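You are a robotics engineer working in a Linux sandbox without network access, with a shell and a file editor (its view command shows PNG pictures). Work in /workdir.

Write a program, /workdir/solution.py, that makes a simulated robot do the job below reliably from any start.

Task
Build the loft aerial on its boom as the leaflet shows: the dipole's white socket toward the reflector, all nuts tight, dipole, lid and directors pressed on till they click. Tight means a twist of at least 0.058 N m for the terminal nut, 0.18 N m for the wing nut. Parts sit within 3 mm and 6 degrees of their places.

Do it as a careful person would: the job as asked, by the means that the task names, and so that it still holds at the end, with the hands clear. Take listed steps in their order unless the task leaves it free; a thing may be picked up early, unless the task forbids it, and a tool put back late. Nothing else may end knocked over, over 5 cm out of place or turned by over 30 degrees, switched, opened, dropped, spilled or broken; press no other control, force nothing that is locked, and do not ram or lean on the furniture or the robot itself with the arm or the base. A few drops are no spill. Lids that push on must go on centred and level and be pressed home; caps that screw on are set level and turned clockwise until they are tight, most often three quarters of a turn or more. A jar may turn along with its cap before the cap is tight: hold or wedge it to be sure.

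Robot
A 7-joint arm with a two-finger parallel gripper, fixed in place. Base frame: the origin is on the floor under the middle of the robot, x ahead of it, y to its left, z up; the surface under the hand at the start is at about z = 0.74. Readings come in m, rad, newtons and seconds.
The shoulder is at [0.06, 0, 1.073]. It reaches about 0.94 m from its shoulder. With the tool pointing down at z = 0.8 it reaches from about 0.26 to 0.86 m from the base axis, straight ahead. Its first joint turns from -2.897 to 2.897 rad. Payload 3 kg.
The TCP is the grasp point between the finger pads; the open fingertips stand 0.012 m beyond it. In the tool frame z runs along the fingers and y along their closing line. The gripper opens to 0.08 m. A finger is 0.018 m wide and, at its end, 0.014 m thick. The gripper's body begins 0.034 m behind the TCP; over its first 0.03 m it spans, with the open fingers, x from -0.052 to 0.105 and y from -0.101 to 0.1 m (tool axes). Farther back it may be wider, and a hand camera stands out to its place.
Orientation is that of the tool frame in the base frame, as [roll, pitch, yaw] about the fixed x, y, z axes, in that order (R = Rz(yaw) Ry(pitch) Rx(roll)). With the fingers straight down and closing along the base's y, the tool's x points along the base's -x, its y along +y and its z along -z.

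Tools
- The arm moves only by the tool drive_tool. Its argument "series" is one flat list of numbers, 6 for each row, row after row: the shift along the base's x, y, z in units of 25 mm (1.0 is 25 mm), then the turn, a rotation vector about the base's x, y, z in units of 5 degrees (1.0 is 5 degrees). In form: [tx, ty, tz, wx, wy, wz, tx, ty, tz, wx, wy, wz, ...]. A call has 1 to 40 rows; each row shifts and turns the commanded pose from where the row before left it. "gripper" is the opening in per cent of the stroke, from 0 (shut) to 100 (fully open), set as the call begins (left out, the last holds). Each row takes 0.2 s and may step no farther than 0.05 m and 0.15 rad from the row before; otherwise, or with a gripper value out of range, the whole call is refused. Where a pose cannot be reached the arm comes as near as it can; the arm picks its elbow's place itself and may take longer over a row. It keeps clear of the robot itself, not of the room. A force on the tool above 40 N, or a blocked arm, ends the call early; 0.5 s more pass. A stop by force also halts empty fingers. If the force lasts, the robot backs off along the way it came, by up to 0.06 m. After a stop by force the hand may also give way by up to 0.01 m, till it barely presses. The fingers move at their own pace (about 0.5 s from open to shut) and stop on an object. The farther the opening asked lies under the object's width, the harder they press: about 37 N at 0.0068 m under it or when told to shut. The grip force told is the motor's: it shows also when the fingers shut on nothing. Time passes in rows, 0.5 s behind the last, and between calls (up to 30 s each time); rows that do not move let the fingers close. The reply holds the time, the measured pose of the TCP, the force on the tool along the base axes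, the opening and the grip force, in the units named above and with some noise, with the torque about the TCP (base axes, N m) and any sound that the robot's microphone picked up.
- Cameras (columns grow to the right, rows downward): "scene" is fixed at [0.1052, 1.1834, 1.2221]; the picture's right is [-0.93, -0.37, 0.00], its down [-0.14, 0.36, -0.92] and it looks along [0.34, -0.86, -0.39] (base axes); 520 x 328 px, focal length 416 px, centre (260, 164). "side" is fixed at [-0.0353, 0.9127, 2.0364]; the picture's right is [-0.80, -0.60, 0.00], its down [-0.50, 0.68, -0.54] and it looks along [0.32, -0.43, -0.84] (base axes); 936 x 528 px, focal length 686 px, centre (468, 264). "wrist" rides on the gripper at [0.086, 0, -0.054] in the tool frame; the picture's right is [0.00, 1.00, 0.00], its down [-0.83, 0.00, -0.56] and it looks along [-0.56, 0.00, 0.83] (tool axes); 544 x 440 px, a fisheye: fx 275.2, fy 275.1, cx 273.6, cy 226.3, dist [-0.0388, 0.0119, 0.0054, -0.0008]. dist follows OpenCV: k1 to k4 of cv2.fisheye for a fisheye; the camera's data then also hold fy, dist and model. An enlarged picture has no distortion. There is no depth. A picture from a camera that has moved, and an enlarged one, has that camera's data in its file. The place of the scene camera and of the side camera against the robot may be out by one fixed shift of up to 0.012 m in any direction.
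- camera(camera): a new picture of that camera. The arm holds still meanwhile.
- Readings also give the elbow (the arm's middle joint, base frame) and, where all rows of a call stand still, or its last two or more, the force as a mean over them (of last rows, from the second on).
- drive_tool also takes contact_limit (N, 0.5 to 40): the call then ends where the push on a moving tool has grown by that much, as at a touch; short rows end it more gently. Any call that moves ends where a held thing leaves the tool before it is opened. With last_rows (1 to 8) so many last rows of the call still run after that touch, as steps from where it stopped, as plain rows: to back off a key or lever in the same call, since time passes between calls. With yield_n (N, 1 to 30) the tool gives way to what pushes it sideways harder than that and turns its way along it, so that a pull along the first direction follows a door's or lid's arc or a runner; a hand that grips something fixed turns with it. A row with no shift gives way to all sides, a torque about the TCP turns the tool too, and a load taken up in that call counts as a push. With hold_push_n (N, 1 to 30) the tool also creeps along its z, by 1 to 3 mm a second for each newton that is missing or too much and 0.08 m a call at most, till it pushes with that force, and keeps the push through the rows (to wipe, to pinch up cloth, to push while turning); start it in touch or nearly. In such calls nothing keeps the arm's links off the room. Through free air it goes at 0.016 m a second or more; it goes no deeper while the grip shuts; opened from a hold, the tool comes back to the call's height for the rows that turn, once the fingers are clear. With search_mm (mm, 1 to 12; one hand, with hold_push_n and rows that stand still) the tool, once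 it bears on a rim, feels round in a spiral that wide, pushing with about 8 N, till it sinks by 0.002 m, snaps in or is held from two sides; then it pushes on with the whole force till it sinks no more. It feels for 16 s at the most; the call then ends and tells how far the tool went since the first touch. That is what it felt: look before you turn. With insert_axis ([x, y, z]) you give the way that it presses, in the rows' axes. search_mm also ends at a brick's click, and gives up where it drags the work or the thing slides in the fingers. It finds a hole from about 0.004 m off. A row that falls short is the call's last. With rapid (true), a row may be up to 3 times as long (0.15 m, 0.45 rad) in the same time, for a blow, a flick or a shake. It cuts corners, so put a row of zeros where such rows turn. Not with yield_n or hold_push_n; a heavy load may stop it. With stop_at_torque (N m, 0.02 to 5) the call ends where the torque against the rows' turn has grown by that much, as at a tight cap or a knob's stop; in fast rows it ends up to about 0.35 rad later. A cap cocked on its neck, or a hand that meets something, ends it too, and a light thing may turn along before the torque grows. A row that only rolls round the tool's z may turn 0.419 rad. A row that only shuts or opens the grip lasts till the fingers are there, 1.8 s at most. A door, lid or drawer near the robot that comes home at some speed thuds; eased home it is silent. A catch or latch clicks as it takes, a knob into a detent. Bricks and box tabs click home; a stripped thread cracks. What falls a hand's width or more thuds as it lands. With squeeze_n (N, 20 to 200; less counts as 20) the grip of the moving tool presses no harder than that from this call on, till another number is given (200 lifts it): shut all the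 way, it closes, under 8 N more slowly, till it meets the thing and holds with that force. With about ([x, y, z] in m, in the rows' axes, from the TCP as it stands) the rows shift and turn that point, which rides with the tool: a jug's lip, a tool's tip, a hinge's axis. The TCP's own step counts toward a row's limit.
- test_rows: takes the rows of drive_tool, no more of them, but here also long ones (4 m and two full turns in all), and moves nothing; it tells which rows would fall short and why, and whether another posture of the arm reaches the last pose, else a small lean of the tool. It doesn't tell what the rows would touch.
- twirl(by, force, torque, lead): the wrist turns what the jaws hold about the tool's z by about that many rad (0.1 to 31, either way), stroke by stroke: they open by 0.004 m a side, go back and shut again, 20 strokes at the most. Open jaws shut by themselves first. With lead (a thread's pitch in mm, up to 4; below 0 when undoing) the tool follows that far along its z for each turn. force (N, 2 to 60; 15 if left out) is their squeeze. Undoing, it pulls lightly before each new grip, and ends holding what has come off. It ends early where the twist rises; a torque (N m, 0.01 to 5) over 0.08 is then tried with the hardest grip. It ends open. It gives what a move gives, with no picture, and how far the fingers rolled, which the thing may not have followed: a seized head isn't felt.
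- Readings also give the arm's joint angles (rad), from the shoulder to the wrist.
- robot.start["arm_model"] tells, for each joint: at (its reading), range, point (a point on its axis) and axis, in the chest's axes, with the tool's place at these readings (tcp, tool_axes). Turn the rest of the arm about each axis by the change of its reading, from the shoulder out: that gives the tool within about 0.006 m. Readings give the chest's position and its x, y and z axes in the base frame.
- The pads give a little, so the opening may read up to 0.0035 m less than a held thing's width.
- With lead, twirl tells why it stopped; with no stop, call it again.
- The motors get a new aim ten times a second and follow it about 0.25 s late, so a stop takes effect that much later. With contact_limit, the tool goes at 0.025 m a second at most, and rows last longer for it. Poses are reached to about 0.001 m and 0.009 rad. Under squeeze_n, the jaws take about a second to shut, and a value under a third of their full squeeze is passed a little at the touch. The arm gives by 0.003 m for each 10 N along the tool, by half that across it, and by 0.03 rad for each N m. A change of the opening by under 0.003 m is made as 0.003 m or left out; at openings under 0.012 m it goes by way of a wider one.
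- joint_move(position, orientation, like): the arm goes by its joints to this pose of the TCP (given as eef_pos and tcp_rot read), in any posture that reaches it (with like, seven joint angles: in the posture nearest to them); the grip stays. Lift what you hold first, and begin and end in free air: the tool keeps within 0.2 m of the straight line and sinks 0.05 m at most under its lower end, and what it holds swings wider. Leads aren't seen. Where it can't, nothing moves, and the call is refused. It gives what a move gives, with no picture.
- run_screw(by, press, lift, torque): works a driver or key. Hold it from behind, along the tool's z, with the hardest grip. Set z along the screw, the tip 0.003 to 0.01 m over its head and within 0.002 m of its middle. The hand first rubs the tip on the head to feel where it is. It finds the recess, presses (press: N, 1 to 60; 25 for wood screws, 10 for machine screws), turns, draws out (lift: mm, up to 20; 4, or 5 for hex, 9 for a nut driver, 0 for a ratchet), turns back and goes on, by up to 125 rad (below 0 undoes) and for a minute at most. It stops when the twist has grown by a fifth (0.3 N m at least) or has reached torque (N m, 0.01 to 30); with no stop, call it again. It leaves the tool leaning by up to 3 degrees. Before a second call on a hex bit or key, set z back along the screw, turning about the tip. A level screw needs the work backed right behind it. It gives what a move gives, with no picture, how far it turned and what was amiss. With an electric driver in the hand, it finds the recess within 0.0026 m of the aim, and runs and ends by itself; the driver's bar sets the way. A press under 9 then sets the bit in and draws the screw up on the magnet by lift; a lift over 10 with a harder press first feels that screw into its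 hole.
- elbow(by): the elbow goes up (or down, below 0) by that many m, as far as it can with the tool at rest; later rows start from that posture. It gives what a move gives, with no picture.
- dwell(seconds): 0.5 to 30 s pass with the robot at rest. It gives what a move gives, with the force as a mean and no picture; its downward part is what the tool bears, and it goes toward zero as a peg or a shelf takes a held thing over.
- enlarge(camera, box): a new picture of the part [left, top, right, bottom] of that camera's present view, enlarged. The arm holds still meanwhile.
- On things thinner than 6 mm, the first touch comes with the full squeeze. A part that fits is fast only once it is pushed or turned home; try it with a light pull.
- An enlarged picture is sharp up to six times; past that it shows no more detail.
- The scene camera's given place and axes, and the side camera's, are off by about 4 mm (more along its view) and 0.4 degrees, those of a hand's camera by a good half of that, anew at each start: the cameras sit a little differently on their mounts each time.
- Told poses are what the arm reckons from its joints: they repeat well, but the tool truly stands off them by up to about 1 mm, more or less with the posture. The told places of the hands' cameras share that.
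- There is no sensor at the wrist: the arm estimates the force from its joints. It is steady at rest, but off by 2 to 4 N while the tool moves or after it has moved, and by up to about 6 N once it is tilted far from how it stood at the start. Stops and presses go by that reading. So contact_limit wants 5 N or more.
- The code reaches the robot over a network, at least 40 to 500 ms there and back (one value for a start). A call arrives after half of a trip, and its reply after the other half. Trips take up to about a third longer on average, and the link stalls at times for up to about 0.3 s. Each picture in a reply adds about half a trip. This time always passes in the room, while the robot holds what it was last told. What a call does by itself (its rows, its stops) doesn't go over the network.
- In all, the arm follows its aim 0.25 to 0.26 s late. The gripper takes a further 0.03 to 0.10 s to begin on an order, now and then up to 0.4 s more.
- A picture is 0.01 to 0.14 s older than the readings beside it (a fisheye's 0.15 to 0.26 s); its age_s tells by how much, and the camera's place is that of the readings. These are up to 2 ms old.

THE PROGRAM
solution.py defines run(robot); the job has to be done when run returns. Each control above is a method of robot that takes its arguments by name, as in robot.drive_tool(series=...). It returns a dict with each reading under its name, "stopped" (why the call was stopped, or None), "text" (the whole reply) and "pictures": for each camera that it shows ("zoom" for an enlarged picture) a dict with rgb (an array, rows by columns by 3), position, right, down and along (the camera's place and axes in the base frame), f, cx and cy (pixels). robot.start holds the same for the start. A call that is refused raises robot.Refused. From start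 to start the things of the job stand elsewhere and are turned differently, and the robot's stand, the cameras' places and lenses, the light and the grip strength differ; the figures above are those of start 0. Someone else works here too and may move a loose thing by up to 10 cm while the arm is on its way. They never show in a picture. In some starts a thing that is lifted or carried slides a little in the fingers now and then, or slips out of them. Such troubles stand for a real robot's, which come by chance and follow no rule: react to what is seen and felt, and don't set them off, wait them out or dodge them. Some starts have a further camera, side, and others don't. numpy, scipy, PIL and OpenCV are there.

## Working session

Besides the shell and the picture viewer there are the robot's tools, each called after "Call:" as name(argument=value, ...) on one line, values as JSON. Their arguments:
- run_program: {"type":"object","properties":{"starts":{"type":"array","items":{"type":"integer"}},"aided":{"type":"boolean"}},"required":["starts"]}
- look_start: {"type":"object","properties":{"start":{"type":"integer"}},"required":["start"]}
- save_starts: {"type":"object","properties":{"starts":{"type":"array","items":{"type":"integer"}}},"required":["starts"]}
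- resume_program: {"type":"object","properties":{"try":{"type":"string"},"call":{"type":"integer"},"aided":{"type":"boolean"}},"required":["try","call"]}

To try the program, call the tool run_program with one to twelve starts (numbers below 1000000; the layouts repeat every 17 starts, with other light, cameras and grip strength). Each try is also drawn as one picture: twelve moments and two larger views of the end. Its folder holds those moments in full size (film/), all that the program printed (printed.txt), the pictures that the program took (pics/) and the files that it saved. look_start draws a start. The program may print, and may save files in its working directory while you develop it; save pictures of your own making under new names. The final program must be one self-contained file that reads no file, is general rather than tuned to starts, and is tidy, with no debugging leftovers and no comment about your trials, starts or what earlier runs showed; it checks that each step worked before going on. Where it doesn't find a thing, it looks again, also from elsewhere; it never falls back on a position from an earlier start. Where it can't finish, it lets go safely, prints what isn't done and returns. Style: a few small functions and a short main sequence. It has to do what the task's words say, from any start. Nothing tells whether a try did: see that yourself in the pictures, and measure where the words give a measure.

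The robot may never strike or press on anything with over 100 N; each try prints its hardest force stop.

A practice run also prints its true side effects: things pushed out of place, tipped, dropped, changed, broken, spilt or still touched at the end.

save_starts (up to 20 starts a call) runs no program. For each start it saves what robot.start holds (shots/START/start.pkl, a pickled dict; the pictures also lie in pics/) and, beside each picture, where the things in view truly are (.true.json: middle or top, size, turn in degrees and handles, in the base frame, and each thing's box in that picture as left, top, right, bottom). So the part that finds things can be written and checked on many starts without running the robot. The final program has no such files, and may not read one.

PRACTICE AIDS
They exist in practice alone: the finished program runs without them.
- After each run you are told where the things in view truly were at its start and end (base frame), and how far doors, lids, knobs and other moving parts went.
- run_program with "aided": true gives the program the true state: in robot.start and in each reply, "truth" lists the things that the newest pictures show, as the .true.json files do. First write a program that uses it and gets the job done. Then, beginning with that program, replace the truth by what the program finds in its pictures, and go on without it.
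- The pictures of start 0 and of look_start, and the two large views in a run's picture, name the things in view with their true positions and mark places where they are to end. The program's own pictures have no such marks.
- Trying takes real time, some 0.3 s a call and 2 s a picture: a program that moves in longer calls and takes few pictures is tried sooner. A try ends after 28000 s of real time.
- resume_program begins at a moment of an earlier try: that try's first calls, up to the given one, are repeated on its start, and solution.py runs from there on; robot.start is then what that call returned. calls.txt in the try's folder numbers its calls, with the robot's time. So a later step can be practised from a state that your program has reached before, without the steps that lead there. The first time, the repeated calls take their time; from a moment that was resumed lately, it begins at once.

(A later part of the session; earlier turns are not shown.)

```bash
cd /workdir && cat src/d_arm.py src/e_bench.py
```

```text
# ---------------------------------------------------------------- the arm

ELBOW_RANGE, WRIST_FROM_SHOULDER = (0.52, 2.99), 0.225


class Trouble(Exception):
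    """Something did not go as planned."""


class NoWay(Trouble):
    """No move was found, and none was made."""


class Bump(Trouble):
    """The hand or its load has met something that was not thought to be there."""


class Kinematics:
    """Works on many postures at once; poses are in the base frame."""

    def __init__(self, start):
        model = start["arm_model"]
        chest = np.array(start["chest position"])
        self.at, self.axes = np.array(model["at"]), np.array(model["axis"])
        self.axes /= np.linalg.norm(self.axes, axis=1, keepdims=True)
        self.low, self.high = np.array(model["range"]).T
        self.low[3], self.high[3] = ELBOW_RANGE
        self.points = np.array(model["point"]) + chest
        self.tool = told_pose(start)
        self.cross = np.cross(np.eye(3), self.axes[:, None])

    def forward(self, q):
        """Tool poses, and each joint's axis and a point on it."""
        R, p, axes, points = np.tile(np.eye(3), (len(q), 1, 1)), np.zeros((len(q), 3)), [], []
        for angle, axis, point, K in zip((q - self.at).T[:, :, None, None], self.axes, self.points, self.cross):
            axes.append(R @ axis)
            points.append(R @ point + p)
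            R = R @ (np.eye(3) + np.sin(angle) * K + (1 - np.cos(angle)) * (K @ K))
            p = points[-1] - R @ point
        T = np.tile(np.eye(4), (len(q), 1, 1))
        T[:, :3, :3], T[:, :3, 3] = R, p
        return T @ self.tool, np.stack(axes, 1), np.stack(points, 1)

    def solve(self, goals, q, steps, ease=0.0):
        """Moves postures q toward the goals by least joint motion, as the arm itself does; with
        ease, also toward an upright elbow and the middle of the ranges. Tells which arrived."""
        q = np.array(q, float)
        for step in range(steps + 1):
            T, axes, points = self.forward(q)
            spin = Rotation.from_matrix(goals[:, :3, :3] @ T[:, :3, :3].transpose(0, 2, 1)).as_rotvec()
            error = np.hstack([goals[:, :3, 3] - T[:, :3, 3], 0.3 * spin])
            if step == steps:
                return q, np.linalg.norm(error, axis=1) < 1.5 * MM
            J = np.concatenate([np.cross(axes, T[:, None, :3, 3] - points), 0.3 * axes], 2)
            drift = -ease * (step < steps - 5) * self.strain_slope(q)
            wanted = error - np.einsum("nji,nj->ni", J, drift)
            move = J @ np.linalg.solve(J.transpose(0, 2, 1) @ J + 1e-4 * np.eye(6), wanted[:, :, None])
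            move = move[:, :, 0] + drift
            q += move / np.maximum(1, np.abs(move).max(1, keepdims=True) / 0.4)
            q = np.clip(q, self.low + 0.03, self.high - 0.03)

    def strain(self, q):
        """Grows toward the joints' limits, a stretched elbow and a straight wrist."""
        near_limit = np.maximum(0, 1 - np.minimum(q - self.low, self.high - q) / 0.4).sum(1)
        return 3 * near_limit + 3 * np.maximum(0, 1 - q[:, 3]) + 3 * np.maximum(0, 0.4 - q[:, 5])

    def strain_slope(self, q):
        spent = (2 * q - self.low - self.high) / (self.high - self.low)
        return 2 * spent ** 7 + q * (0, 0, 0.6, 0, 0.1, 0, 0)

    def postures(self, goals, wrist=0.0):
        """An easy posture for each goal, with the wrist rolled about so far, and whether it reaches
        it with room to rise past the shoulder."""
        bearing = np.arctan2(goals[:, 1, 3], goals[:, 0, 3] - self.points[0, 0])
        q = np.outer(bearing, np.eye(7)[0]) + (0, 0.3, 0, 2.0, wrist, 0.9, 0)
        q[:, 6] = bearing - wrist - np.arctan2(-goals[:, 0, 1], goals[:, 1, 1])
        middle = (self.low[6] + self.high[6]) / 2
        q[:, 6] = np.clip((q[:, 6] - middle + np.pi) % (2 * np.pi) - np.pi + middle, self.low[6], self.high[6])
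        q, reached = self.solve(goals, q, 30, ease=0.3)
        wrists = self.forward(q)[2][:, 5] - self.points[0]
        reached &= np.hypot(wrists[:, 0], wrists[:, 1]) > WRIST_FROM_SHOULDER
        return q, reached & (self.solve(shift(z=0.1) @ goals, q, 10)[1] | (goals[:, 2, 3] > TABLE_Z + 0.15))

    def lifts(self, T, posture, heights):
        """The postures for a pose as it is raised to each of the heights, or as near as it gets. It
        is drawn in or out if it must be."""
        outward, least_bend = turn(Z, heading(T[:3, 3]))[:3, 0], min(0.75, posture[3] - 0.01)
        for z in heights:
            goals = np.array([shift(*step * outward) @ raised(T, z) for step in (0, -0.02, 0.03, -0.05, 0.07, -0.1)])
            q, reached = self.solve(goals, [posture] * len(goals), 12)
            reached &= q[:, 3] > least_bend
            posture = q[reached.argmax()] if reached.any() else posture
            yield posture


def told_pose(reading):
    T = shift(*reading["eef_pos"])
    T[:3, :3] = Rotation.from_euler("xyz", reading["tcp_rot"]).as_matrix()
    return T


def between(A, B, step=0.04, degrees=7.0):
    """Poses on the straight way from A (left out) to B."""
    distance, angle = gap(A, B)
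    count = int(max(1, np.ceil(distance / step), np.ceil(angle / degrees)))
    way = np.r_[B[:3, 3] - A[:3, 3], rotvec(B @ inv(A))]
    return [shift(*(A[:3, 3] + k * way[:3])) @ nudge(np.r_[0, 0, 0, k * way[3:]]) @ shift(*-A[:3, 3]) @ A
            for k in np.arange(1, count + 1) / count]


class Arm:
    """The robot's calls in terms of poses."""

    def __init__(self, robot):
        self.robot, self.reading = robot, robot.start
        self.kinematics = Kinematics(robot.start)
        self.aim = self.tool
        self.lens = robot.start["pictures"]["wrist"]
        self.told_mount = inv(self.tool) @ camera_pose(self.lens)
        self.correction, self.table_colour, self.snaps = np.eye(4), None, 0

    tool = property(lambda self: told_pose(self.reading))
    joints = property(lambda self: np.array(self.reading["joint angles"]))
    opening = property(lambda self: self.reading["gripper_width"])
    mount = property(lambda self: self.told_mount @ self.correction)

    def call(self, name, **arguments):
        try:
            self.reading = getattr(self.robot, name)(**arguments)
        except self.robot.Refused as refusal:
            raise Trouble(f"the robot refused a move ({refusal})") from refusal
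        self.aim = self.tool
        self.snaps += bool(re.search(r"heard:.*(snap|click)", self.reading["text"]))
        return self.reading

    def drive(self, poses, rest=0, **options):
        """Runs rows through the poses, then rows that stand still. True if nothing stopped it."""
        poses = [self.aim] + list(poses)
        rows = [np.r_[(b - a)[:3, 3] / 0.025, np.degrees(rotvec(b @ inv(a))) / 5] for a, b in zip(poses, poses[1:])]
        rows += [np.zeros(6)] * rest
        for first in range(0, len(rows), 40):
            reading = self.call("drive_tool", series=np.ravel(rows[first:first + 40]).tolist(), **options)
            if reading["stopped"] or re.search("out of reach|leant on", reading["text"]):
                return False
        if gap(self.tool, poses[-1])[0] < 1.5 * MM:
            self.aim = poses[-1]
        return True

    def move(self, *goals, step=0.04, degrees=7.0, **options):
        stops = (self.aim,) + goals
        return self.drive([T for a, b in zip(stops, stops[1:]) for T in between(a, b, step, degrees)], **options)

    def settle(self, goal, point=(0, 0, 0), within=0.35 * MM, **options):
        """Goes to a nearby pose and trims away, at a point of the tool, what the joints' coarse steps leave over."""
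        free = self.move(goal, step=0.01, **options)
        for _ in range(3):
            error = apply(goal, point) - apply(self.tool, point)
            if not free or (np.linalg.norm(error[:2]) < within and abs(error[2]) < 2 * within):
                break
            free = self.move(shift(*0.7 * error) @ self.aim, **options)
        return free

    def grip(self, opening, **options):
        return self.drive([], rest=4, gripper=float(np.clip(opening / 0.08 * 100, 0, 100)), **options)

    def swing(self, goal, posture):
        """Goes by the joints, to the posture nearest to the one given."""
        self.call("joint_move", position=goal[:3, 3].tolist(), like=posture.tolist(),
                  orientation=Rotation.from_matrix(goal[:3, :3]).as_euler("xyz").tolist())

    def picture(self, box):
        zoom = self.robot.enlarge(camera="wrist", box=[int(v) for v in box])["pictures"]["zoom"]
        view = View(zoom, camera_pose(zoom) @ inv(self.told_mount), self.opening, self.table_colour)
        view.camera = view.told @ self.correction
        return view

    def look(self, points, margin=0.01):
        """An enlarged picture that takes in the points."""
        q = apply(inv(self.tool @ self.mount), np.atleast_2d(points))
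        off_axis = np.hypot(q[:, 0], q[:, 1]) + 1e-9
        angle = np.arctan2(off_axis, q[:, 2])
        radius = self.lens["f"] * angle * np.polyval(np.r_[self.lens["dist"][::-1], 1], angle ** 2)
        pixels = q[:, :2] * (radius / off_axis)[:, None] + (self.lens["cx"], self.lens["cy"])
        low, high = pixels.min(0), pixels.max(0)
        half = np.maximum((high - low) / 2 + margin * self.lens["f"] / np.linalg.norm(q, axis=1).mean(), 40)
        size = np.array(self.lens["rgb"].shape[1::-1])
        middle = np.clip((low + high) / 2, 80, size - 80)
        return self.picture(np.r_[np.maximum(middle - half, 30), np.minimum(middle + half, size - 30)])


# ---------------------------------------------------------------- keeping clear of things

WALL_X, WALL_Y, TABLE_FRONT, EDGE_ROOM = 0.845, 0.50, -0.22, 0.12
TRAVEL_HEIGHTS = np.array((0.05, 0.08, 0.13, 0.18, 0.24, 0.31, 0.38, 0.46))


class Part:
    """A part's pose is None while it is not known, and its grasp is None unless it is in the hand.
    It may have tumbled into any of its rests, or lean on something; a glimpse needs a closer look."""

    def __init__(self, kind):
        self.kind, self.shape, self.pose, self.grasp, self.mounted = kind, kind.shape, None, None, False
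        self.failures, self.source, self.last_spot, self.vain_searches = [], None, None, 0
        self.tumbled = self.leans = self.glimpsed = False

    middle = property(lambda self: apply(self.pose, self.kind.middle))

    def lose(self, spot):
        self.pose, self.grasp, self.mounted, self.leans, self.last_spot = None, None, False, False, spot

    def setbacks(self, tool):
        """The cost of trying again near poses of the tool that have failed: too high after two failures."""
        count = sum(distance < 0.008 and angle < 12 for distance, angle in (gap(tool, T) for T in self.failures))
        return (0.0, 2.0, np.inf)[min(count, 2)]


class Bench:
    """What is known to stand where, in the base frame. Part n is meant for step n."""

    def __init__(self, boom):
        self.boom, self.leaflet, self.parts = boom, None, [Part(kind) for kind, _ in STEPS]
        self.in_work = None

    @property
    def table(self):
        """The boom's frame, let down onto the table."""
        return self.boom @ shift(z=-BOOM_HEIGHT)

    def seat(self, part):
        return self.boom @ STEPS[self.parts.index(part)][1]

    def loose(self):
        return [part for part in self.parts if part.pose is not None and not part.mounted]

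    def missing(self):
        return [part for part in self.parts if part.pose is None]

    def fixtures(self):
        return [(BOOM, self.boom), (NEXT_TABLE, self.table)] + [(LEAFLET, self.leaflet)] * (self.leaflet is not None)

    def things(self, without=None):
        return self.fixtures() + [(part.shape, part.pose) for part in self.parts if part is not without and part.pose is not None]

    def room(self, without=None):
        return Room(self.table, self.things(without), 0.1 if self.missing() else 0.016)

    def room_ahead(self, part):
        """The room as it will be when the part's step comes."""
        earlier = self.parts[:self.parts.index(part)]
        later = [(other.shape, other.pose) for other in self.parts[len(earlier) + 1:] if other.pose is not None]
        return Room(self.table, self.fixtures() + later + [(other.shape, self.seat(other)) for other in earlier])


class Room:
    """Tells how much room the hand, its load and the forearm have among some things."""

    def __init__(self, table, things, headroom=0.016):
        self.table, self.to_table, self.headroom = table, inv(table), headroom
        self.cloud = np.vstack([apply(pose, shape.cloud) for shape, pose in things]).astype(np.float32)
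        self.tree = cKDTree(self.cloud)

    def over_table(self, shape, T):
        return apply(self.to_table @ T, shape.corners)[:, 2].min()

    def set_down(self, shape, T):
        return shift(z=-self.over_table(shape, T)) @ T

    def around(self, shape, T, most=0.02):
        to_walls = ((WALL_X, WALL_Y) - apply(self.to_table @ T, shape.corners)[:, :2]).min()
        return min(to_walls, shape.clearance((self.cloud - np.float32(T[:3, 3])) @ np.float32(T[:3, :3]), most))

    def forearm_clear(self, kinematics, postures, margin=0.016):
        """For each posture, whether the balls that stand for the arm's links keep clear."""
        tools, axes, joints = kinematics.forward(postures)
        wrist, along, across = joints[:, 5], axes[:, 4], axes[:, 5]
        spots = np.stack([tools[:, :3] @ (0, 0, -0.19, 1), tools[:, :3] @ (0, 0, -0.255, 1), wrist, wrist + 0.075 * across,
                          wrist + 0.055 * across - 0.11 * along, wrist - 0.22 * along, joints[:, 3]], 1)
        x, y, z = apply(self.to_table, spots).transpose(2, 0, 1)
        return (np.minimum.reduce([WALL_X - x, WALL_Y - y, z, self.tree.query(spots)[0]]) > 0.064 + margin).all(1)

    def passable(self, bodies, poses, margin):
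        """Whether the bodies, each a shape with its pose in the tool, keep a margin at all the tool's poses."""
        return all(self.around(shape, T @ held, margin) >= margin for T in poses for shape, held in bodies)


def route(arm, room, goal, posture, bodies):
    """The poses along the lowest clear way from above the hand to above a goal, and the posture there."""
    kinematics, heights = arm.kinematics, room.table[2, 3] + TRAVEL_HEIGHTS
    for margin in (0.016, 0.009, 0.002):
        for first, last in zip(kinematics.lifts(arm.aim, arm.joints, heights), kinematics.lifts(goal, posture, heights)):
            postures = np.linspace(first, last, 2 + int(np.abs((last - first) * (3, 3, 2, 2, 1, 1, 1)).max() / 0.1))
            middle = list(kinematics.forward(postures)[0])
            lowest = min(room.over_table(shape, T @ held) for T in middle for shape, held in bodies)
            slants = [T for low, high in ((arm.aim, middle[0]), (goal, middle[-1]))
                      if np.linalg.norm((high - low)[:2, 3]) > 0.01 for T in between(low, high, 0.012)]
            if (lowest > room.headroom and room.forearm_clear(kinematics, postures, margin).all()
                    and room.passable(bodies, middle, margin) and room.passable(bodies, slants, 0.002)):
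                if margin < 0.016: log('   narrow', margin, middle[-1][2, 3])
                return middle, last
    raise NoWay("there is no clear way for the hand")


def travel(arm, room, goal, posture, load=()):
    """Takes the hand to a pose in free air."""
    middle, end = route(arm, room, goal, posture, [(hand_shape(round(arm.opening / MM)), np.eye(4)), *load])
    if arm.move(*thinned([arm.aim] + middle + [goal])[1:-1]):
        with contextlib.suppress(Trouble):
            for posture in np.linspace(arm.joints, end, 1 + int(np.abs(arm.joints - end).max() / 0.3 + 0.2))[1:]:
                arm.swing(middle[-1], posture)
        if not arm.reading["stopped"] and arm.move(goal):
            return
    reason = (arm.reading["stopped"] or "out of reach").split(";")[0]
    raise (Bump if "force" in reason else Trouble)(f"a move fell short ({reason})")


def thinned(poses):
    """Leaves out the poses that lie close to the one before."""
    kept = poses[:2]
    for T, following in zip(poses[2:-2], poses[3:-1]):
        distance, angle = gap(kept[-1], following)
        if distance > 0.045 or angle > 8:
            kept.append(T)
    return kept + poses[-2:]


def viewpoint(arm, room, target, distance, side, blockers):
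    """A reachable, clear pose from which the camera sees the target, as nearly from that side as
    may be, with its posture."""
    lens = arm.mount @ turn(X, 10) @ shift(z=distance)
    poses = np.array([T @ shift(*-lens[:3, 3]) for yaw in range(0, 360, 20) for lean in (-55, -45, -34, -24, -10, 10)
                      for T in [pointing_down(target, yaw, lean)]])
    postures, reached = arm.kinematics.postures(poses)
    eyes = (poses @ arm.mount)[:, :3, 3]
    off_side = np.arccos(np.clip((eyes - target) @ side / distance / np.linalg.norm(side), -1, 1))
    cost = 3 * off_side + 0.3 * np.abs(postures - arm.joints).sum(1) + arm.kinematics.strain(postures)
    for shape, T in blockers:
        if np.linalg.norm(apply(T, shape.corners) - target, axis=1).min() < 0.3:
            cost += [3 * shape.hides(apply(inv(T), [target]), apply(inv(T), eye), 0.012)[0] for eye in eyes]
    reached &= room.forearm_clear(arm.kinematics, postures)
    for i in np.flatnonzero(reached)[np.argsort(cost[reached])]:
        if room.passable([(hand_shape(80), np.eye(4))], [poses[i], shift(z=0.05) @ poses[i]], 0.02):
            return poses[i], postures[i]
    raise NoWay("the camera cannot get a sight of the place")
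```

```bash
cd /workdir && cat src/f_find.py
```

```text
# ---------------------------------------------------------------- finding things

def spot_boom(view, height):
    """The best place in a wide view for a bright bar of the boom's length: (score, pose)."""
    grey = np.log(view.smooth.min(2) + 10)
    cells = np.arange(-0.6, 0.6, 0.003)
    along = np.r_[[-0.5] * 10, [1.0] * 171, [-0.5] * 10].astype(np.float32) / 171
    best = (0.0, None)
    for yaw in np.arange(0, 180, 1.0):
        frame = shift(*view.camera[:2, 3], height) @ turn(Z, yaw)
        level = view.top_view(grey, frame, cells)
        sides = np.maximum(np.roll(level, 6, 0), np.roll(level, -6, 0))
        ridge = np.clip((level - sides) / 0.5, 0, 1) * (np.minimum(np.roll(level, 8, 0), np.roll(level, -8, 0)) > 0)
        score = cv2.sepFilter2D(ridge, -1, along, np.ones(3, np.float32) / 3, borderType=cv2.BORDER_CONSTANT)
        row, column = np.unravel_index(score.argmax(), score.shape)
        if score[row, column] > best[0]:
            best = score[row, column], frame @ shift(cells[column], cells[row])
    return best


def find_boom(arm):
    """Looks over the table from high up, first where the fixed camera is aimed. The stud's end of
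    the boom is the one on the robot's left."""
    scene = camera_pose(arm.robot.start["pictures"]["scene"])
    aimed_at = scene[:3, 3] + scene[:3, 2] * (TABLE_Z - scene[2, 3]) / scene[2, 2]
    for offset in (15, 40, -5, 65, 25, 5):
        bearing = heading(aimed_at) + offset
        goal = pointing_down(apply(turn(Z, bearing), (0.6, 0, 1.22)), bearing, -15)
        arm.swing(goal, arm.kinematics.postures(goal[None])[0][0])
        view = arm.picture((70, 30, 474, 300))
        score, middle = spot_boom(view, TABLE_Z + BOOM_HEIGHT)
        if score > 0.85:
            boom = middle @ turn(Z, 180 * (np.cross(middle[:3, 3], middle[:3, 0])[2] > 0)) @ shift(-0.198)
            values, _ = fit(lambda at: [(view, BOOM, on_table(boom, at), view.fingers())], (0.01, 0.01, 1e-5, 0.02), (8, 4, 2, 1))
            return on_table(boom, values)
    raise Trouble("the boom was not found")


def on_table(T, values):
    """The pose shifted along the base's axes and turned about the upright through it."""
    return shift(*(T[:3, 3] + values[:3])) @ turn(Z, np.degrees(values[3])) @ shift(*-T[:3, 3]) @ T


def calibrate(arm, bench):
    """Finds the boom's pose and the camera's true place on the hand, from pictures of the fingers
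    and of the boom with the hand rolled three ways."""
    views = []
    for x, rolls in ((0.05, (1.2, -0.9, -3.0)), (0.35, (-3.0, -0.9, 1.2))):
        spot = apply(bench.boom, (x, -0.02, 0.22))
        posture = arm.kinematics.postures(pointing_down(spot, heading(spot))[None])[0][0]
        for posture[6] in rolls:
            arm.swing(arm.kinematics.forward(posture[None])[0][0], posture)
            views.append(arm.look(apply(bench.boom, [(x - 0.11, 0, 0), (x + 0.11, 0, 0)]), 0.02))
    fingers = [arm.look(apply(arm.tool, (0, 0.047 * s, 0)), 0.02) for s in SIDES]

    def scene(values):
        for view in views + fingers:
            view.camera = view.told @ nudge(values[4:])
        boom = on_table(bench.boom, values)
        return ([(view, BOOM, boom, view.fingers()) for view in views]
                + [(view, FINGER, T, []) for view in fingers for _, T in view.fingers()])

    spread = (0.01, 0.01, 0.00015, 0.02) + (0.004,) * 3 + (0.005,) * 3
    values, _ = fit(lambda values: scene(values)[:len(views)], spread, (5, 3, 1.5, 0.7))
    values, share = fit(scene, spread, (1.5, 0.7, 0.3, 0.15, 0.1), values)
    bench.boom, arm.correction = on_table(bench.boom, values), nudge(values[4:])
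    arm.table_colour = np.median([view.middle_colour for view in views], axis=0)
    return share


class Sighting:
    """A place where a kind of part explains a picture's colours: over an area (m2) in all, and so
    well (up to 1) for the share of it that is in sight. Its edges are the share that was found, and
    its weight is what all that speaks for it."""

    def __init__(self, kind, pose, area, quality, in_sight):
        self.kind, self.pose, self.area, self.quality, self.in_sight = kind, pose, area, quality, in_sight
        self.edges = self.weight = 0.0

    sure = property(lambda self: self.in_sight > 0.5 and self.edges > 0.5 and self.quality + self.edges > 1.15)


def stencil(kind, T, eye, frame, cells):
    """The part as the eye sees it against the frame's plane, in three layers: the faces of its own
    colour, its tubes, and a rim round it where its colour should not be. A standing screen mirrors the table."""
    labels, eye, T = np.zeros((len(cells),) * 2, np.uint8), apply(inv(frame), eye), inv(frame) @ T
    looks = {**LOOKS_LIKE, "mirror": "mirror" if upright(T) else "light"}
    solids = [(apply(T, solid), looks.get(c, c)) for solid, c in zip(kind.shape.solids, kind.shape.colours)]
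    for points, colour in sorted(solids, key=lambda solid: solid[0][:, 2].max() - (solid[1] == "mirror")):
        cast = eye[:2] + (points[:, :2] - eye[:2]) * eye[2] / np.maximum(eye[2] - points[:, 2:], 0.01)
        fill(labels, (cast - cells[0]) / (cells[1] - cells[0]), {kind.colour: 1, "tube": 2}.get(colour, 3))
    rim = cv2.dilate(labels, np.ones((7, 7))).astype(bool) & (labels == 0)
    return np.dstack([labels == 1, labels == 2, rim]).astype(np.float32)


def search(view, open_sight, table, kind, rest, spot, reach):
    """The best sighting, within a reach of a spot, of a kind of part in one of its rests, and the best
    one with it facing the other way."""
    cell = np.clip(kind.radius / 45, 0.5 * MM, 5 * MM)
    own, grey = view.colour(kind.colour), view.colour("light")
    evidence = np.dstack([2 * own - 1, 1.3 * grey - 0.3, -own, np.ones_like(own)]) * open_sight[..., None]
    frame = shift(*spot[:2], table[2, 3] + 0.01)
    slant = np.linalg.norm((view.eye - spot)[:2]) / (view.eye - spot)[2]
    size = int((kind.radius + slant * (kind.shape.high - kind.shape.low)[2]) / cell) + 4
    slack = int(reach / cell) + 1
    laid = view.top_view(evidence, frame, cell * np.arange(-size - slack, size + slack + 1))
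    colours, sight = np.ascontiguousarray(laid[..., :3]), laid[..., 3]

    def attempt(yaw):
        T = shift(*spot[:2], table[2, 3]) @ turn(Z, yaw) @ rest
        layers = stencil(kind, T, view.eye, frame, cell * np.arange(-size, size + 1))
        scores = cv2.matchTemplate(colours, layers, cv2.TM_CCORR)
        row, column = np.unravel_index(scores.argmax(), scores.shape)
        body = layers[..., 0] + 0.6 * layers[..., 1]
        seen = (body * sight[row:row + len(body), column:column + len(body)]).sum()
        return Sighting(kind, shift(cell * (column - slack), cell * (row - slack)) @ T, scores.max() * cell ** 2,
                        scores.max() / (seen + 1), seen / (body.sum() + 1))

    def polished(yaws):
        return max((attempt(yaw + step) for yaw in yaws[:3] for step in (0, -5, -2.5, 2.5, 5)), key=lambda found: found.area)

    span = 360 // (len(kind.twins) if abs(rest[2, 2]) > 0.99 else 1)
    ranked = sorted(range(0, span, 10), key=lambda yaw: -attempt(yaw).area)
    opposite = [yaw for yaw in ranked if span == 360 and abs(wrap(yaw - ranked[0])) > 90]
    return [polished(yaws) for yaws in ([yaw for yaw in ranked if yaw not in opposite], opposite) if yaws]


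def about_middle(kind, T, values):
    """The pose shifted and turned about the part's middle, along and about the base's axes."""
    middle = apply(T, kind.middle)
    return shift(*middle) @ nudge(values) @ shift(*-middle) @ T


def upright(T):
    return bool(T[2, 2] > 0.94)


def refine(view, kind, T, blockers, reach=3.0, rise=0.05):
    """Fits a part that rests on the table to the view's edges, within a reach along the table and a
    rise across it (mm)."""
    def pose(values):
        return about_middle(kind, T, np.r_[values[:3], 0, 0, values[3]])

    values, share = fit(lambda at: [(view, kind.shape, pose(at), view.hand() + blockers)],
                        (reach * MM, reach * MM, rise * MM, 0.1), np.geomspace(reach / 2, 0.35, 4))
    return pose(values * (1, 1, 0, 1)), share


def identify(view, bench, others, kinds, tumbled, spot, reach):
    """The likeliest sighting near a spot of one of the kinds, in a usual rest unless it has tumbled."""
    open_sight = view.uncovered(others + view.hand())
    sightings = [sighting for kind in kinds for rest in kind.rests[:None if kind in tumbled else kind.usual]
                 for sighting in search(view, open_sight, bench.table, kind, rest, spot, reach + 0.4 * kind.radius)]
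    most = max(sighting.area * (sighting.in_sight > 0.5) for sighting in sightings)
    likely = [sighting for sighting in sightings if sighting.area > 0.7 * most and sighting.quality > 0.25]
    for sighting in likely:
        sighting.pose, sighting.edges = refine(view, sighting.kind, sighting.pose, others, max(3.0, 40 * sighting.kind.radius))
        seen_edges = len(outline(view, sighting.kind.shape, sighting.pose, others))
        sighting.weight = sighting.area * (sighting.edges - 0.5) * seen_edges
    log('   hyp', [(s.kind.name[:3], round(np.degrees(np.arccos(np.clip(s.pose[2, 2], -1, 1)))), round(57 * s.pose[2, 0]), round(float(s.area * 1e4), 1), round(float(s.quality), 2), round(s.edges, 2), round(float(s.weight * 1e2), 1)) for s in sightings if s.edges])
    return max(sightings, key=lambda sighting: (sighting.sure, sighting.weight))


def spot_leaflet(view, bench):
    """The leaflet's pose as a wide view shows it, or None."""
    spot, open_sight = apply(bench.table, (0.2, 0.29, 0)), view.uncovered(bench.things() + view.hand())
    for reach in (0.14, 0.06, 0.03, 0.02):
        found = search(view, open_sight, bench.table, SHEET, SHEET.rests[0], spot, reach)[0]
        spot = apply(found.pose, SHEET.middle) * (1, 1, 0) + spot * Z
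    pose, share = refine(view, SHEET, found.pose, bench.things(), 10.0)
    log('leaflet', found.quality, found.in_sight, share, check(SHEET, pose))
    return pose if found.quality > 0.6 and found.in_sight > 0.6 and share > 0.6 else None


def on_bench(bench, kind, points):
    """Whether the middle of such a part may be at the points. The large ones may reach over to
    the next table, which holds other things."""
    x, y, _ = apply(inv(bench.table), points).T
    return (x > (-0.5 if kind.radius > 0.1 else -0.35)) & (x < WALL_X - 0.01) & (y > TABLE_FRONT) & (y < WALL_Y - 0.01)


def patches(view, bench, kind):
    """The middles of the unexplained patches of a kind's colour, the largest first."""
    cell, frame = 0.002, bench.table @ shift(0.2, 0.0, 0.01)
    cells = np.arange(-0.7, 0.7, cell)
    laid = view.top_view(view.colour(kind.colour) * view.uncovered(bench.things() + view.hand()), frame, cells)
    _, _, stats, middles = cv2.connectedComponentsWithStats(np.uint8(cv2.GaussianBlur(laid, (0, 0), 1.0) > 0.5))
    areas = stats[1:, cv2.CC_STAT_AREA] * cell ** 2
    spots = apply(frame, np.c_[middles[1:] * cell + cells[0], np.zeros(len(areas))])
    likely = (areas > 0.0035 * kind.radius) & on_bench(bench, kind, spots)
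    return spots[likely][np.argsort(-areas[likely])]


def in_view(view, part, blockers):
    """The share of a part that a view should show."""
    points = apply(part.pose, part.shape.cloud)
    shown = view.shows(view.project(points))
    for shape, T in view.hand() + blockers:
        shown[shown] = ~shape.hides(apply(inv(T), points[shown]), apply(inv(T), view.eye))
    return shown.mean()


def notice(view, bench):
    """Forgets the loose parts that the view shows to be gone, and finds in it those that are missing."""
    for part in bench.loose():
        others = bench.things(part)
        if in_view(view, part, others) > 0.7:
            pose, share = refine(view, part.kind, part.pose, others)
            if share <= 0.5: log('FORGET', part.kind.name, share, check(part.kind, part.pose))
            part.pose = pose
            if share <= 0.5:
                part.lose(part.middle)
    for kinds in LOOK_ALIKES:
        tried = []
        while len(tried) < 10 and (missing := {part.kind: part for part in bench.missing() if part.kind in kinds}):
            spots = [spot for spot in patches(view, bench, kinds[-1]) if all(np.linalg.norm(spot - t) > 0.01 for t in tried)]
            if not spots:
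                break
            tried.append(spots[0])
            tumbled = {part.kind for part in bench.missing() if part.tumbled}
            found = identify(view, bench, bench.things(), kinds, tumbled, spots[0], 0.008)
            log('   try', found.kind.name, found.sure, found.quality, found.in_sight, found.edges, apply(inv(bench.table), spots[0])[:2])
            if found.sure and found.kind in missing and on_bench(bench, found.kind, apply(found.pose, found.kind.middle)):
                part = missing[found.kind]
                part.pose, part.glimpsed = found.pose, found.in_sight < 0.8
                log('found', found.kind.name, found.quality, found.in_sight, found.edges, check(found.kind, found.pose))


# ---------------------------------------------------------------- finding a part that lies on or against other things

def colour_volume(views, kind, others, corner, cell, size):
    """For each cell of a block of space, how far the views agree (-1 to 1) that it holds something
    of a kind's colour, or a tube."""
    grid = corner + cell * np.moveaxis(np.indices(size), 0, -1).reshape(size[0], -1, 3)
    total = 0.0
    for view in views:
        evidence = np.dstack([2 * view.colour(name) - 0.8 for name in (kind.colour, "light")])
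        evidence *= view.uncovered(others + view.hand())[..., None]
        total += cv2.remap(evidence, view.project(grid).astype(np.float32), None, cv2.INTER_LINEAR) - 0.2
    return gaussian_filter(total.reshape(*size, 2) / len(views), (0.7, 0.7, 0.7, 0))


def guess_poses(views, kind, others, spot, reach=0.2, cell=0.003):
    """Poses, unlike each other, in which a part would fill the cells of its colour round a spot."""
    corner, size = np.r_[spot[:2] - reach, TABLE_Z - cell], (int(2 * reach / cell),) * 2 + (int(0.18 / cell),)
    volume, rng = colour_volume(views, kind, others, corner, cell, size), np.random.default_rng(0)
    looks = np.array([{**LOOKS_LIKE, "mirror": "light"}.get(colour, colour) for colour in kind.shape.edge_colours])
    index = rng.permutation(np.flatnonzero(np.isin(looks, (kind.colour, "tube"))))[:80]
    points, layers = kind.shape.points[index] - kind.middle, np.int32(looks[index] == "tube")

    def score(turns, middles):
        cells = (points @ turns.as_matrix().transpose(0, 2, 1) + (middles - corner)[:, None]) / cell + 0.5
        i, j, k = np.moveaxis(np.clip(cells.astype(int), 0, np.array(size) - 1), -1, 0)
        return np.where(k > 0, volume[i, j, k, layers], -1).mean(1)

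    filled = corner + cell * np.argwhere(volume[..., 0] >= volume[..., 0].max() - 0.35)
    turns = Rotation.random(40000, random_state=0)
    middles = rng.choice(filled, len(turns)) - turns.apply(rng.choice(points[layers == 0], len(turns)))
    best = np.argsort(-score(turns, middles))[:150]
    for spread in np.geomspace(1, 0.15, 14):
        copies, steps = np.repeat(best, 30), spread * rng.normal(size=(30 * len(best), 6))
        steps[::30] = 0
        turns = turns[copies] * Rotation.from_rotvec(steps[:, 3:] * np.minimum(0.6, 0.02 / np.ptp(points, axis=0)[[1, 0, 1]]))
        middles = middles[copies] + 0.006 * steps[:, :3]
        scores = score(turns, middles)
        best = scores.reshape(-1, 30).argmax(1) + 30 * np.arange(len(best))
    poses = []
    for i in best[np.argsort(-scores[best])]:
        T = nudge(np.r_[middles[i], turns[i].as_rotvec()]) @ shift(*-kind.middle)
        if all(distance > 0.015 or angle > 25 for other in poses for twin in kind.twins for distance, angle in [gap(T, other @ twin)]):
            poses.append(T)
    return poses[:8]


def find_in_space(views, bench, part, spot):
    """Gives the part the pose near a spot that best fits its edges to several views, whichever way
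    up and on whatever it lies, if there is a good one."""
    kind, others, room, most = part.kind, bench.things(part), bench.room(part), 0.0
    for guess in guess_poses(views, kind, others, spot):
        values, share = fit(lambda at: [(view, kind.shape, about_middle(kind, guess, at), view.hand() + others) for view in views],
                            (4 * MM,) * 3 + (0.2,) * 3, (3, 1.5, 0.7, 0.35))
        pose = about_middle(kind, guess, values)
        over_table = room.over_table(kind.shape, pose)
        weight = (share - 0.6) * sum(len(outline(view, kind.shape, pose, view.hand() + others)) for view in views)
        log('   space', kind.name, round(share, 2), round(weight), round(over_table * 1000, 1), round(room.around(kind.shape, pose) * 1000, 1), check(kind, pose))
        borne = abs(min(over_table, room.around(kind.shape, pose))) < 5 * MM
        if weight > most and borne and on_bench(bench, kind, apply(pose, kind.middle)):
            off_rest = min(np.abs(np.abs(pose[2, :3]) - np.abs(rest[2, :3])).max() for rest in kind.rests)
            part.pose, part.leans, most = pose, bool(over_table > 2.5 * MM or off_rest > 0.07), weight
```

```bash
cd /workdir && cat src/g_plan.py
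```

```text
# ---------------------------------------------------------------- choosing grasps and places

STANDOFF, TIP_GAP, MARGINS = 0.035, 1.2 * MM, (7 * MM, 2.5 * MM)
FREE_X, FREE_Y = (-0.285, 0.76), (-0.195, 0.26)
ELBOW_ROOM = Shape([("air", post(0, 0, (0, 1), 140))], 2.0)
CARRY_LEANS, TURN_LEANS = (0, -18, 16, -30, 32, -40, -50), (-52, -48, -25, 0, 30, 34)
RIGHTS_ITSELF_FROM = {BOARD: (55, 68), WING_NUT: (24, 35.5)}


class Station:
    """A pose of the tool at the work with the arm's posture, and the ways from there into free air
    for the hand with its load and for the empty hand."""

    def __init__(self, tool, posture, laden, empty):
        self.tool, self.posture, self.laden, self.empty = tool, posture, laden, empty

    def follow(self, values):
        """Shifts and turns the station along with its part."""
        change = on_table(self.tool, values) @ inv(self.tool)
        self.tool, self.laden, self.empty = change @ self.tool, change @ self.laden, change @ self.empty


class Grasp:
    """The tool's pose in a part's frame, and the opening to come and go with. A grasp for turning
    the part has a landing: the part's pose as it is set down, and as it then settles."""

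    def __init__(self, hold, tool, cost, margin, landing=None):
        self.hold, self.tool, self.cost, self.margin, self.landing = hold, tool, cost, margin, landing
        self.opening = min(0.08, hold.width + 0.004 + 1.2 * margin)
        self.hand = hand_shape(round(self.opening / MM))

    def fits(self, part, closing_hand):
        points = apply(inv(self.tool), part.shape.cloud)
        return self.hand.clearance(points, 2 * MM) > MM and closing_hand.clearance(points, MM) > 0


def rough_holds(room, part):
    """Holds made up for a part as it lies: level ones across its top, at places along its length
    and in directions taken from the boom's."""
    cloud, count = apply(part.pose, np.vstack([part.shape.cloud, part.shape.corners])), int(part.shape.high[1] / 0.02)
    for y in 0.0185 * np.arange(-count, count + 1):
        spans = []
        for angle in heading(room.table[:3, 0]) + np.arange(0, 180, 15):
            frame = shift(*apply(part.pose, part.kind.middle + y * Y)) @ turn(Z, angle)
            slab = apply(inv(frame), cloud)
            slab = slab[np.abs(slab[:, 1]) < 0.0095]
            slab = slab[slab[:, 2] > slab[:, 2].max(initial=-1) - 0.02] / MM
            if len(slab) and np.ptp(slab[:, 0]) < 72:
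                spans.append((np.ptp(slab[:, 0]), inv(part.pose) @ frame @ shift(*(slab.min(0) + slab.max(0)) / 2 * MM)))
        for width, T in spans:
            twist = 5 + np.degrees(np.arctan2(width - min(span[0] for span in spans), 18))
            yield Hold(T[:3, 3] / MM, T[:3, 0], width, slack=10, twist=twist)


def grasps_at(room, part, pose, holds, leans, margin):
    """The ways of putting the hand to those of the holds that are level, clear of the table and of
    the part itself. Where the hand leans most, it may also stop short of a rough hold."""
    grasps = []
    for hold, side, lean in itertools.product(holds, SIDES, leans):
        across, hand = side * pose[:3, :3] @ hold.axis, hand_shape(round(hold.width / MM) + 2)
        for short in (0, 4 * MM, 7 * MM)[:3 if hold.rough and lean < -35 else 1] * bool(abs(across[2]) < 0.15):
            tool = pointing_down(apply(pose, hold.point) + short * np.cross(across, Z), heading(across) - 90, lean)
            rise = max(0.0, TIP_GAP - room.over_table(hand, tool))
            off_middle = np.linalg.norm((hold.point - part.kind.middle)[:2])
            cost = abs(lean) / 40 + hold.twist / 10 + off_middle / 0.04 + rise / 0.01 + short / 0.002
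            grasp = Grasp(hold, inv(pose) @ shift(z=rise) @ tool, cost, margin)
            if rise <= hold.slack and grasp.fits(part, hand):
                grasps.append(grasp)
    return grasps


def way_out(room, tool, hand, margin, sideways=False, load=None, beside=None):
    """The shortest clear way between a pose at the work and one with open air above, or None. A
    part, given as its shape with its pose, may go along as a load or stay beside the hand."""
    checks = [(room, [(hand, np.eye(4))], margin)]
    if beside:
        checks.append((Room(room.table, [beside]), [(hand, np.eye(4))], 0.0))
    if not all(among.passable(bodies, [tool], least) for among, bodies, least in checks):
        return None
    if load:
        checks.append((room, [(load[0], inv(tool) @ load[1])], np.clip(room.around(*load) - MM, -2 * MM, 0.5 * MM)))
    bearings = np.r_[heading(tool[:3, 1]) + (90, 270), heading(room.table[:3, 0]) + np.arange(0, 360, 45)]
    steps = [np.zeros(3), -0.025 * tool[:3, 2]][::1 if load else -1]
    steps += [length * turn(Z, angle)[:3, 0] for length in (0.03, 0.06, 0.1, 0.15) * sideways for angle in bearings]
    lift = 3 * MM * Z * bool(load)
    for step in steps:
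        way = [shift(*offset) @ tool for offset in (lift, step + lift, step + (STANDOFF - step[2]) * Z)]
        poses = between(way[0], way[1], 0.005) + between(way[1], way[2], 0.005) + between(way[2], shift(z=0.13) @ way[2], 0.012)
        if all(among.passable(bodies, poses[::-1], least) for among, bodies, least in checks):
            return way
    return None


def reachable(kinematics, room, tools, costs=0.0, wrists=(0.0,)):
    """Index and posture for those of the tool's poses that the arm can take, the easiest first."""
    for wrist in wrists if len(tools) else ():
        postures, reached = kinematics.postures(np.array(tools), wrist)
        reached &= room.forearm_clear(kinematics, postures)
        totals = np.where(reached, kinematics.strain(postures) + costs, np.inf)
        yield from ((i, postures[i]) for i in np.argsort(totals) if totals[i] < np.inf)


def pickups(kinematics, room, part, pose, grasps, sideways=True):
    """Those of the grasps that can be made and left with the part, best first, each with its station.
    For rough holds, the last resort, the wrist may be rolled over."""
    tools = [pose @ grasp.tool for grasp in grasps]
    costs = [grasp.cost + part.setbacks(tool) for grasp, tool in zip(grasps, tools)]
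    wrists = (0.0, -2.3, 2.3) if any(grasp.hold.rough for grasp in grasps) else (0.0,)
    for i, posture in reachable(kinematics, room, tools, costs, wrists):
        grasp, tool = grasps[i], tools[i]
        empty = way_out(room, tool, grasp.hand, grasp.margin, sideways, beside=(part.shape, pose))
        if laden := empty and way_out(room, tool, grasp.hand, grasp.margin, sideways, load=(part.shape, pose)):
            yield grasp, Station(tool, posture, laden, empty)


def plan_mount(kinematics, bench, room, part, pose, margin):
    """A firm grasp for an upright part with its station at the table, and its pose on the seat with
    the arm's posture there; or None."""
    firm = [hold for hold in part.kind.holds if hold.firm and upright(pose)]
    for grasp, source in pickups(kinematics, room, part, pose, grasps_at(room, part, pose, firm, [0], margin)):
        seats = bench.seat(part) @ part.kind.twins
        for i, posture in sorted(reachable(kinematics, room, seats @ grasp.tool), key=lambda found: abs(found[1][6] + 1.3)):
            if way_out(room, seats[i] @ grasp.tool, hand_shape(round(grasp.hold.width / MM) + 3), 0.3 * MM):
                return grasp, source, seats[i], posture
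    return None


def turns_to(room, part, pose, rest, margin):
    """Grasps by which a part can be turned so nearly into another of its rests that it falls into it."""
    found, up = [], pose[:3, :3] @ rest[2, :3]
    tilts = np.array((4, 8, 12) + RIGHTS_ITSELF_FROM.get(part.kind, ()) * upright(rest))
    for grasp in grasps_at(room, part, pose, part.kind.holds, TURN_LEANS, margin):
        axis = (pose @ grasp.tool)[:3, 1]
        angle = np.degrees(np.arctan2(np.cross(up, Z) @ axis, up[2]))
        for tilt in np.sign(angle) * tilts if abs(axis @ up) < 0.3 else ():
            tipped = room.set_down(part.shape, about_middle(part.kind, pose, np.r_[0, 0, 0, axis * np.radians(angle - tilt)]))
            pivot = min(apply(tipped, part.shape.corners), key=lambda corner: corner[2])
            settled = room.set_down(part.shape, shift(*pivot) @ turn(axis, tilt) @ shift(*-pivot) @ tipped)
            tool = tipped @ grasp.tool
            fingertips = apply(room.to_table @ tool, box((-0.009, 0.009), (0,), (0.012,)))[:, 2].min()
            rise = max(0.0, TIP_GAP - fingertips)
            cost = grasp.cost + abs(tilt) / 8 + tool[2, 2]
            new = Grasp(grasp.hold, inv(tipped) @ shift(z=rise) @ tool, cost, margin, (tipped, settled))
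            lowest = min(room.over_table(new.hand, T @ new.tool) for T in (pose, tipped))
            falls_free = new.hand.clearance(apply(inv(tipped @ new.tool) @ settled, part.shape.cloud), MM) > 0.5 * MM
            if tool[2, 2] < -0.5 and rise <= new.hold.slack and lowest > 0.8 * TIP_GAP and new.fits(part, new.hand) and falls_free:
                found.append(new)
                break
    return found


def laid_down(room, part, grasp):
    """The pose in which a part is put down: as it lay or, if it leaned on something, as low as the hand can lay it."""
    axis, poses = (part.pose @ grasp.tool)[:3, 1], []
    for angle in np.radians(range(-60, 61, 5)) if part.leans else [0]:
        T = room.set_down(part.shape, about_middle(part.kind, part.pose, np.r_[0, 0, 0, axis * angle]))
        if angle == 0 or (T @ grasp.tool)[2, 2] < -0.7:
            poses.append(shift(z=max(0.0, 0.8 * TIP_GAP - room.over_table(grasp.hand, T @ grasp.tool))) @ T)
    return min(poses, key=lambda T: apply(T, part.kind.middle)[2])


def places(rooms, part, pose, near, slop):
    """Moves of a pose to free places on the table, by a shift and a turn about the upright, each
    with its cost. Roomy places away from tall things and the table's edge, and near to a point, come
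    first. The part may land off its place by a slop."""
    cell, table, middle = 0.005, rooms[0].table, apply(pose, part.kind.middle)
    local = apply(inv(table), np.vstack([room.cloud for room in rooms]))
    xs, ys = (np.arange(low, high, cell) for low, high in (FREE_X, FREE_Y))

    def distances(points):
        free = np.uint8(np.histogram2d(*points[:, :2].T, bins=(xs, ys))[0] == 0)
        grid = cell * cv2.distanceTransform(free, cv2.DIST_L2, 3).T
        return lambda spots: cv2.remap(grid, np.float32((spots[..., :2] - (xs[0], ys[0])) / cell), None, cv2.INTER_NEAREST)

    from_things, from_tall_things = distances(local), distances(local[(local[:, 2] > 0.045) & (local[:, 2] < 0.15)])
    spots = np.stack(np.meshgrid(xs[::4], ys[::4], [0.0]), -1).reshape(-1, 3)
    points = apply(table, spots)
    spot_costs = (np.maximum(0, 0.12 - from_tall_things(spots[None])[0]) / 0.025 + np.linalg.norm(points - near, axis=1) / 0.25
                  + np.maximum(0, np.abs(np.linalg.norm(points[:, :2], axis=1) - 0.56) - 0.15) / 0.04
                  + np.maximum(0, TABLE_FRONT + EDGE_ROOM - spots[:, 1]) / 0.015)
    footprint = (apply(pose, part.shape.cloud[::len(part.shape.cloud) // 60 + 1]) - middle) @ table[:3, :3]
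    found = []
    for yaw in range(-180, 180, 20):
        gaps = from_things(spots[:, None] + apply(turn(Z, yaw), footprint)).min(1) - slop
        costs = spot_costs + np.maximum(0, 0.05 - gaps) / 0.015 + abs(yaw) / 240
        found += [(cost, yaw, *point[:2]) for cost, point in zip(costs[gaps > 0.015], points[gaps > 0.015])]
    for cost, yaw, x, y in sorted(found):
        yield cost, shift(x, y) @ turn(Z, yaw) @ shift(*-middle[:2])


def plan_place(kinematics, rooms, part, grasp, near, leads_on):
    """A station for setting the held part down so that the work leads on from there, and the
    part's pose there; or None."""
    tipped, settled = grasp.landing or [laid_down(rooms[0], part, grasp)] * 2
    moves, tried = places(rooms, part, settled, near, part.kind.radius * np.sin(np.radians(grasp.hold.twist))), []
    while len(tried) < 30 and (batch := list(itertools.islice(moves, 300))):
        tools = [move @ tipped @ grasp.tool for _, move in batch]
        for i, posture in reachable(kinematics, rooms[0], tools, [cost for cost, _ in batch]):
            pose = batch[i][1] @ settled
            if any(distance < 0.045 and angle < 30 for distance, angle in (gap(pose, T) for T in tried)):
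                continue
            held = part.shape, batch[i][1] @ tipped
            if laden := way_out(rooms[0], tools[i], grasp.hand, grasp.margin + 3 * MM, load=held):
                empty = way_out(rooms[0], tools[i], grasp.hand, grasp.margin, beside=held)
                if empty and leads_on(pose):
                    return Station(tools[i], posture, laden, empty), pose
                tried.append(pose)
    return None


def off_the_edge(kinematics, room, station, bodies):
    """A pose close over a station's way out, as much farther from the table's edge as is wise and clear."""
    start = station.laden[-1]
    lack = TABLE_FRONT + EDGE_ROOM - apply(room.to_table, start[:3, 3])[1]
    for length, rise in itertools.product(np.arange(lack, 0.015, -0.02), (0.0, 0.02)):
        end = shift(*length * room.table[:3, 1] + rise * Z) @ start
        postures, reached = kinematics.solve(np.array([end, shift(z=0.1) @ end]), [station.posture] * 2, 12)
        way = between(start, end, 0.008) + between(end, shift(z=0.13) @ end, 0.012)
        if reached.all() and room.forearm_clear(kinematics, postures).all() and room.passable(bodies, way, MARGINS[0]):
            return end
    return start


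def plan_shift(kinematics, rooms, part, grasps, leads_on):
    """One of the grasps with its stations for taking the part to a place from which the work leads
    on, and the part's pose there; or None."""
    for grasp, source in itertools.islice(pickups(kinematics, rooms[0], part, part.pose, grasps), 4):
        if found := plan_place(kinematics, rooms, part, grasp, source.laden[-1][:3, 3], leads_on):
            return grasp, source, *found
    return None


def on_wing_tips(table, T):
    """The pose that a lying wing nut takes when its wings are pressed down."""
    rest = WING_NUT.rests[-1]
    return shift(*apply(T, WING_NUT.middle)[:2], table[2, 3]) @ turn(Z, heading(T[:3, 2]) - heading(rest[:3, 2])) @ rest


def plan_levelling(kinematics, room, part):
    """A station with the fingertips just over the wings of a wing nut that has rolled on to one wing; or None."""
    if part.kind is WING_NUT and abs(part.pose[2, 0]) > 0.15:
        spot = np.r_[apply(part.pose, (0, 0, 0.0235))[:2], room.table[2, 3] + 0.018]
        tools = [pointing_down(spot, heading(part.pose[:3, 2]) + yaw) for yaw in (0, 180)]
        for i, posture in reachable(kinematics, room, tools, [part.setbacks(tool) for tool in tools]):
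            if way := way_out(room, shift(z=0.01) @ tools[i], hand_shape(17), MARGINS[1], sideways=True):
                if room.passable([(hand_shape(17), np.eye(4))], [tools[i]], MARGINS[1]):
                    return Station(tools[i], posture, way, way)
    return None


def plan_preparation(kinematics, bench, part, away_from=None):
    """The next move toward the part's standing upright where it can be taken for mounting."""
    room, ahead, pose, roomy = bench.room(part), bench.room_ahead(part), part.pose, MARGINS[0] + 2 * MM
    rooms = [room, ahead] + ([Room(room.table, [(ELBOW_ROOM, shift(*away_from.middle))])] if away_from else [])

    def better_rests(T):
        return [rest for rest in part.kind.rests[:1 if part.kind is WING_NUT else None] if rest[2, 2] > T[2, 2] + 0.02]

    def leads_on(T):
        if part.leans:
            return True
        if upright(T):
            return plan_mount(kinematics, bench, ahead, part, T, roomy)
        T = on_wing_tips(bench.table, T) if part.kind is WING_NUT else T
        return any(any(pickups(kinematics, ahead, part, T, turns_to(ahead, part, T, rest, roomy), False))
                   for rest in better_rests(T))

    def options():
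        for rest, margin in itertools.product([] if part.leans else better_rests(pose), MARGINS):
            yield turns_to(room, part, pose, rest, margin)
        for margin in MARGINS:
            yield grasps_at(room, part, pose, part.kind.holds, CARRY_LEANS, margin)
        for margin in (*MARGINS, MM):
            yield grasps_at(room, part, pose, rough_holds(room, part), CARRY_LEANS, margin)

    return next(filter(None, (plan_shift(kinematics, rooms, part, grasps, leads_on) for grasps in options())), None)


def plan_progress(kinematics, bench, part):
    """The part with the plan of its preparation or, if it is hemmed in, a neighbour with a plan for moving it away."""
    gaps = {other: cKDTree(apply(other.pose, other.shape.cloud)).query(part.middle)[0] for other in bench.loose()}
    for other in sorted(gaps, key=lambda other: (other is not part, gaps[other])):
        if gaps[other] < ELBOW_ROOM.high[0] and (plan := plan_preparation(kinematics, bench, other, None if other is part else part)):
            return other, plan
    return part, None


def stays_in_reach(kinematics, bench, part):
    """Whether the part lies on the table and can still be lifted straight up when its step comes:
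    by an upright hand, if it has to be turned anyway."""
    ahead, leans = bench.room_ahead(part), CARRY_LEANS if upright(part.pose) else [0]
    grasps = [] if part.leans else grasps_at(ahead, part, part.pose, part.kind.holds, leans, MARGINS[0])
    return any(pickups(kinematics, ahead, part, part.pose, grasps, False))
```

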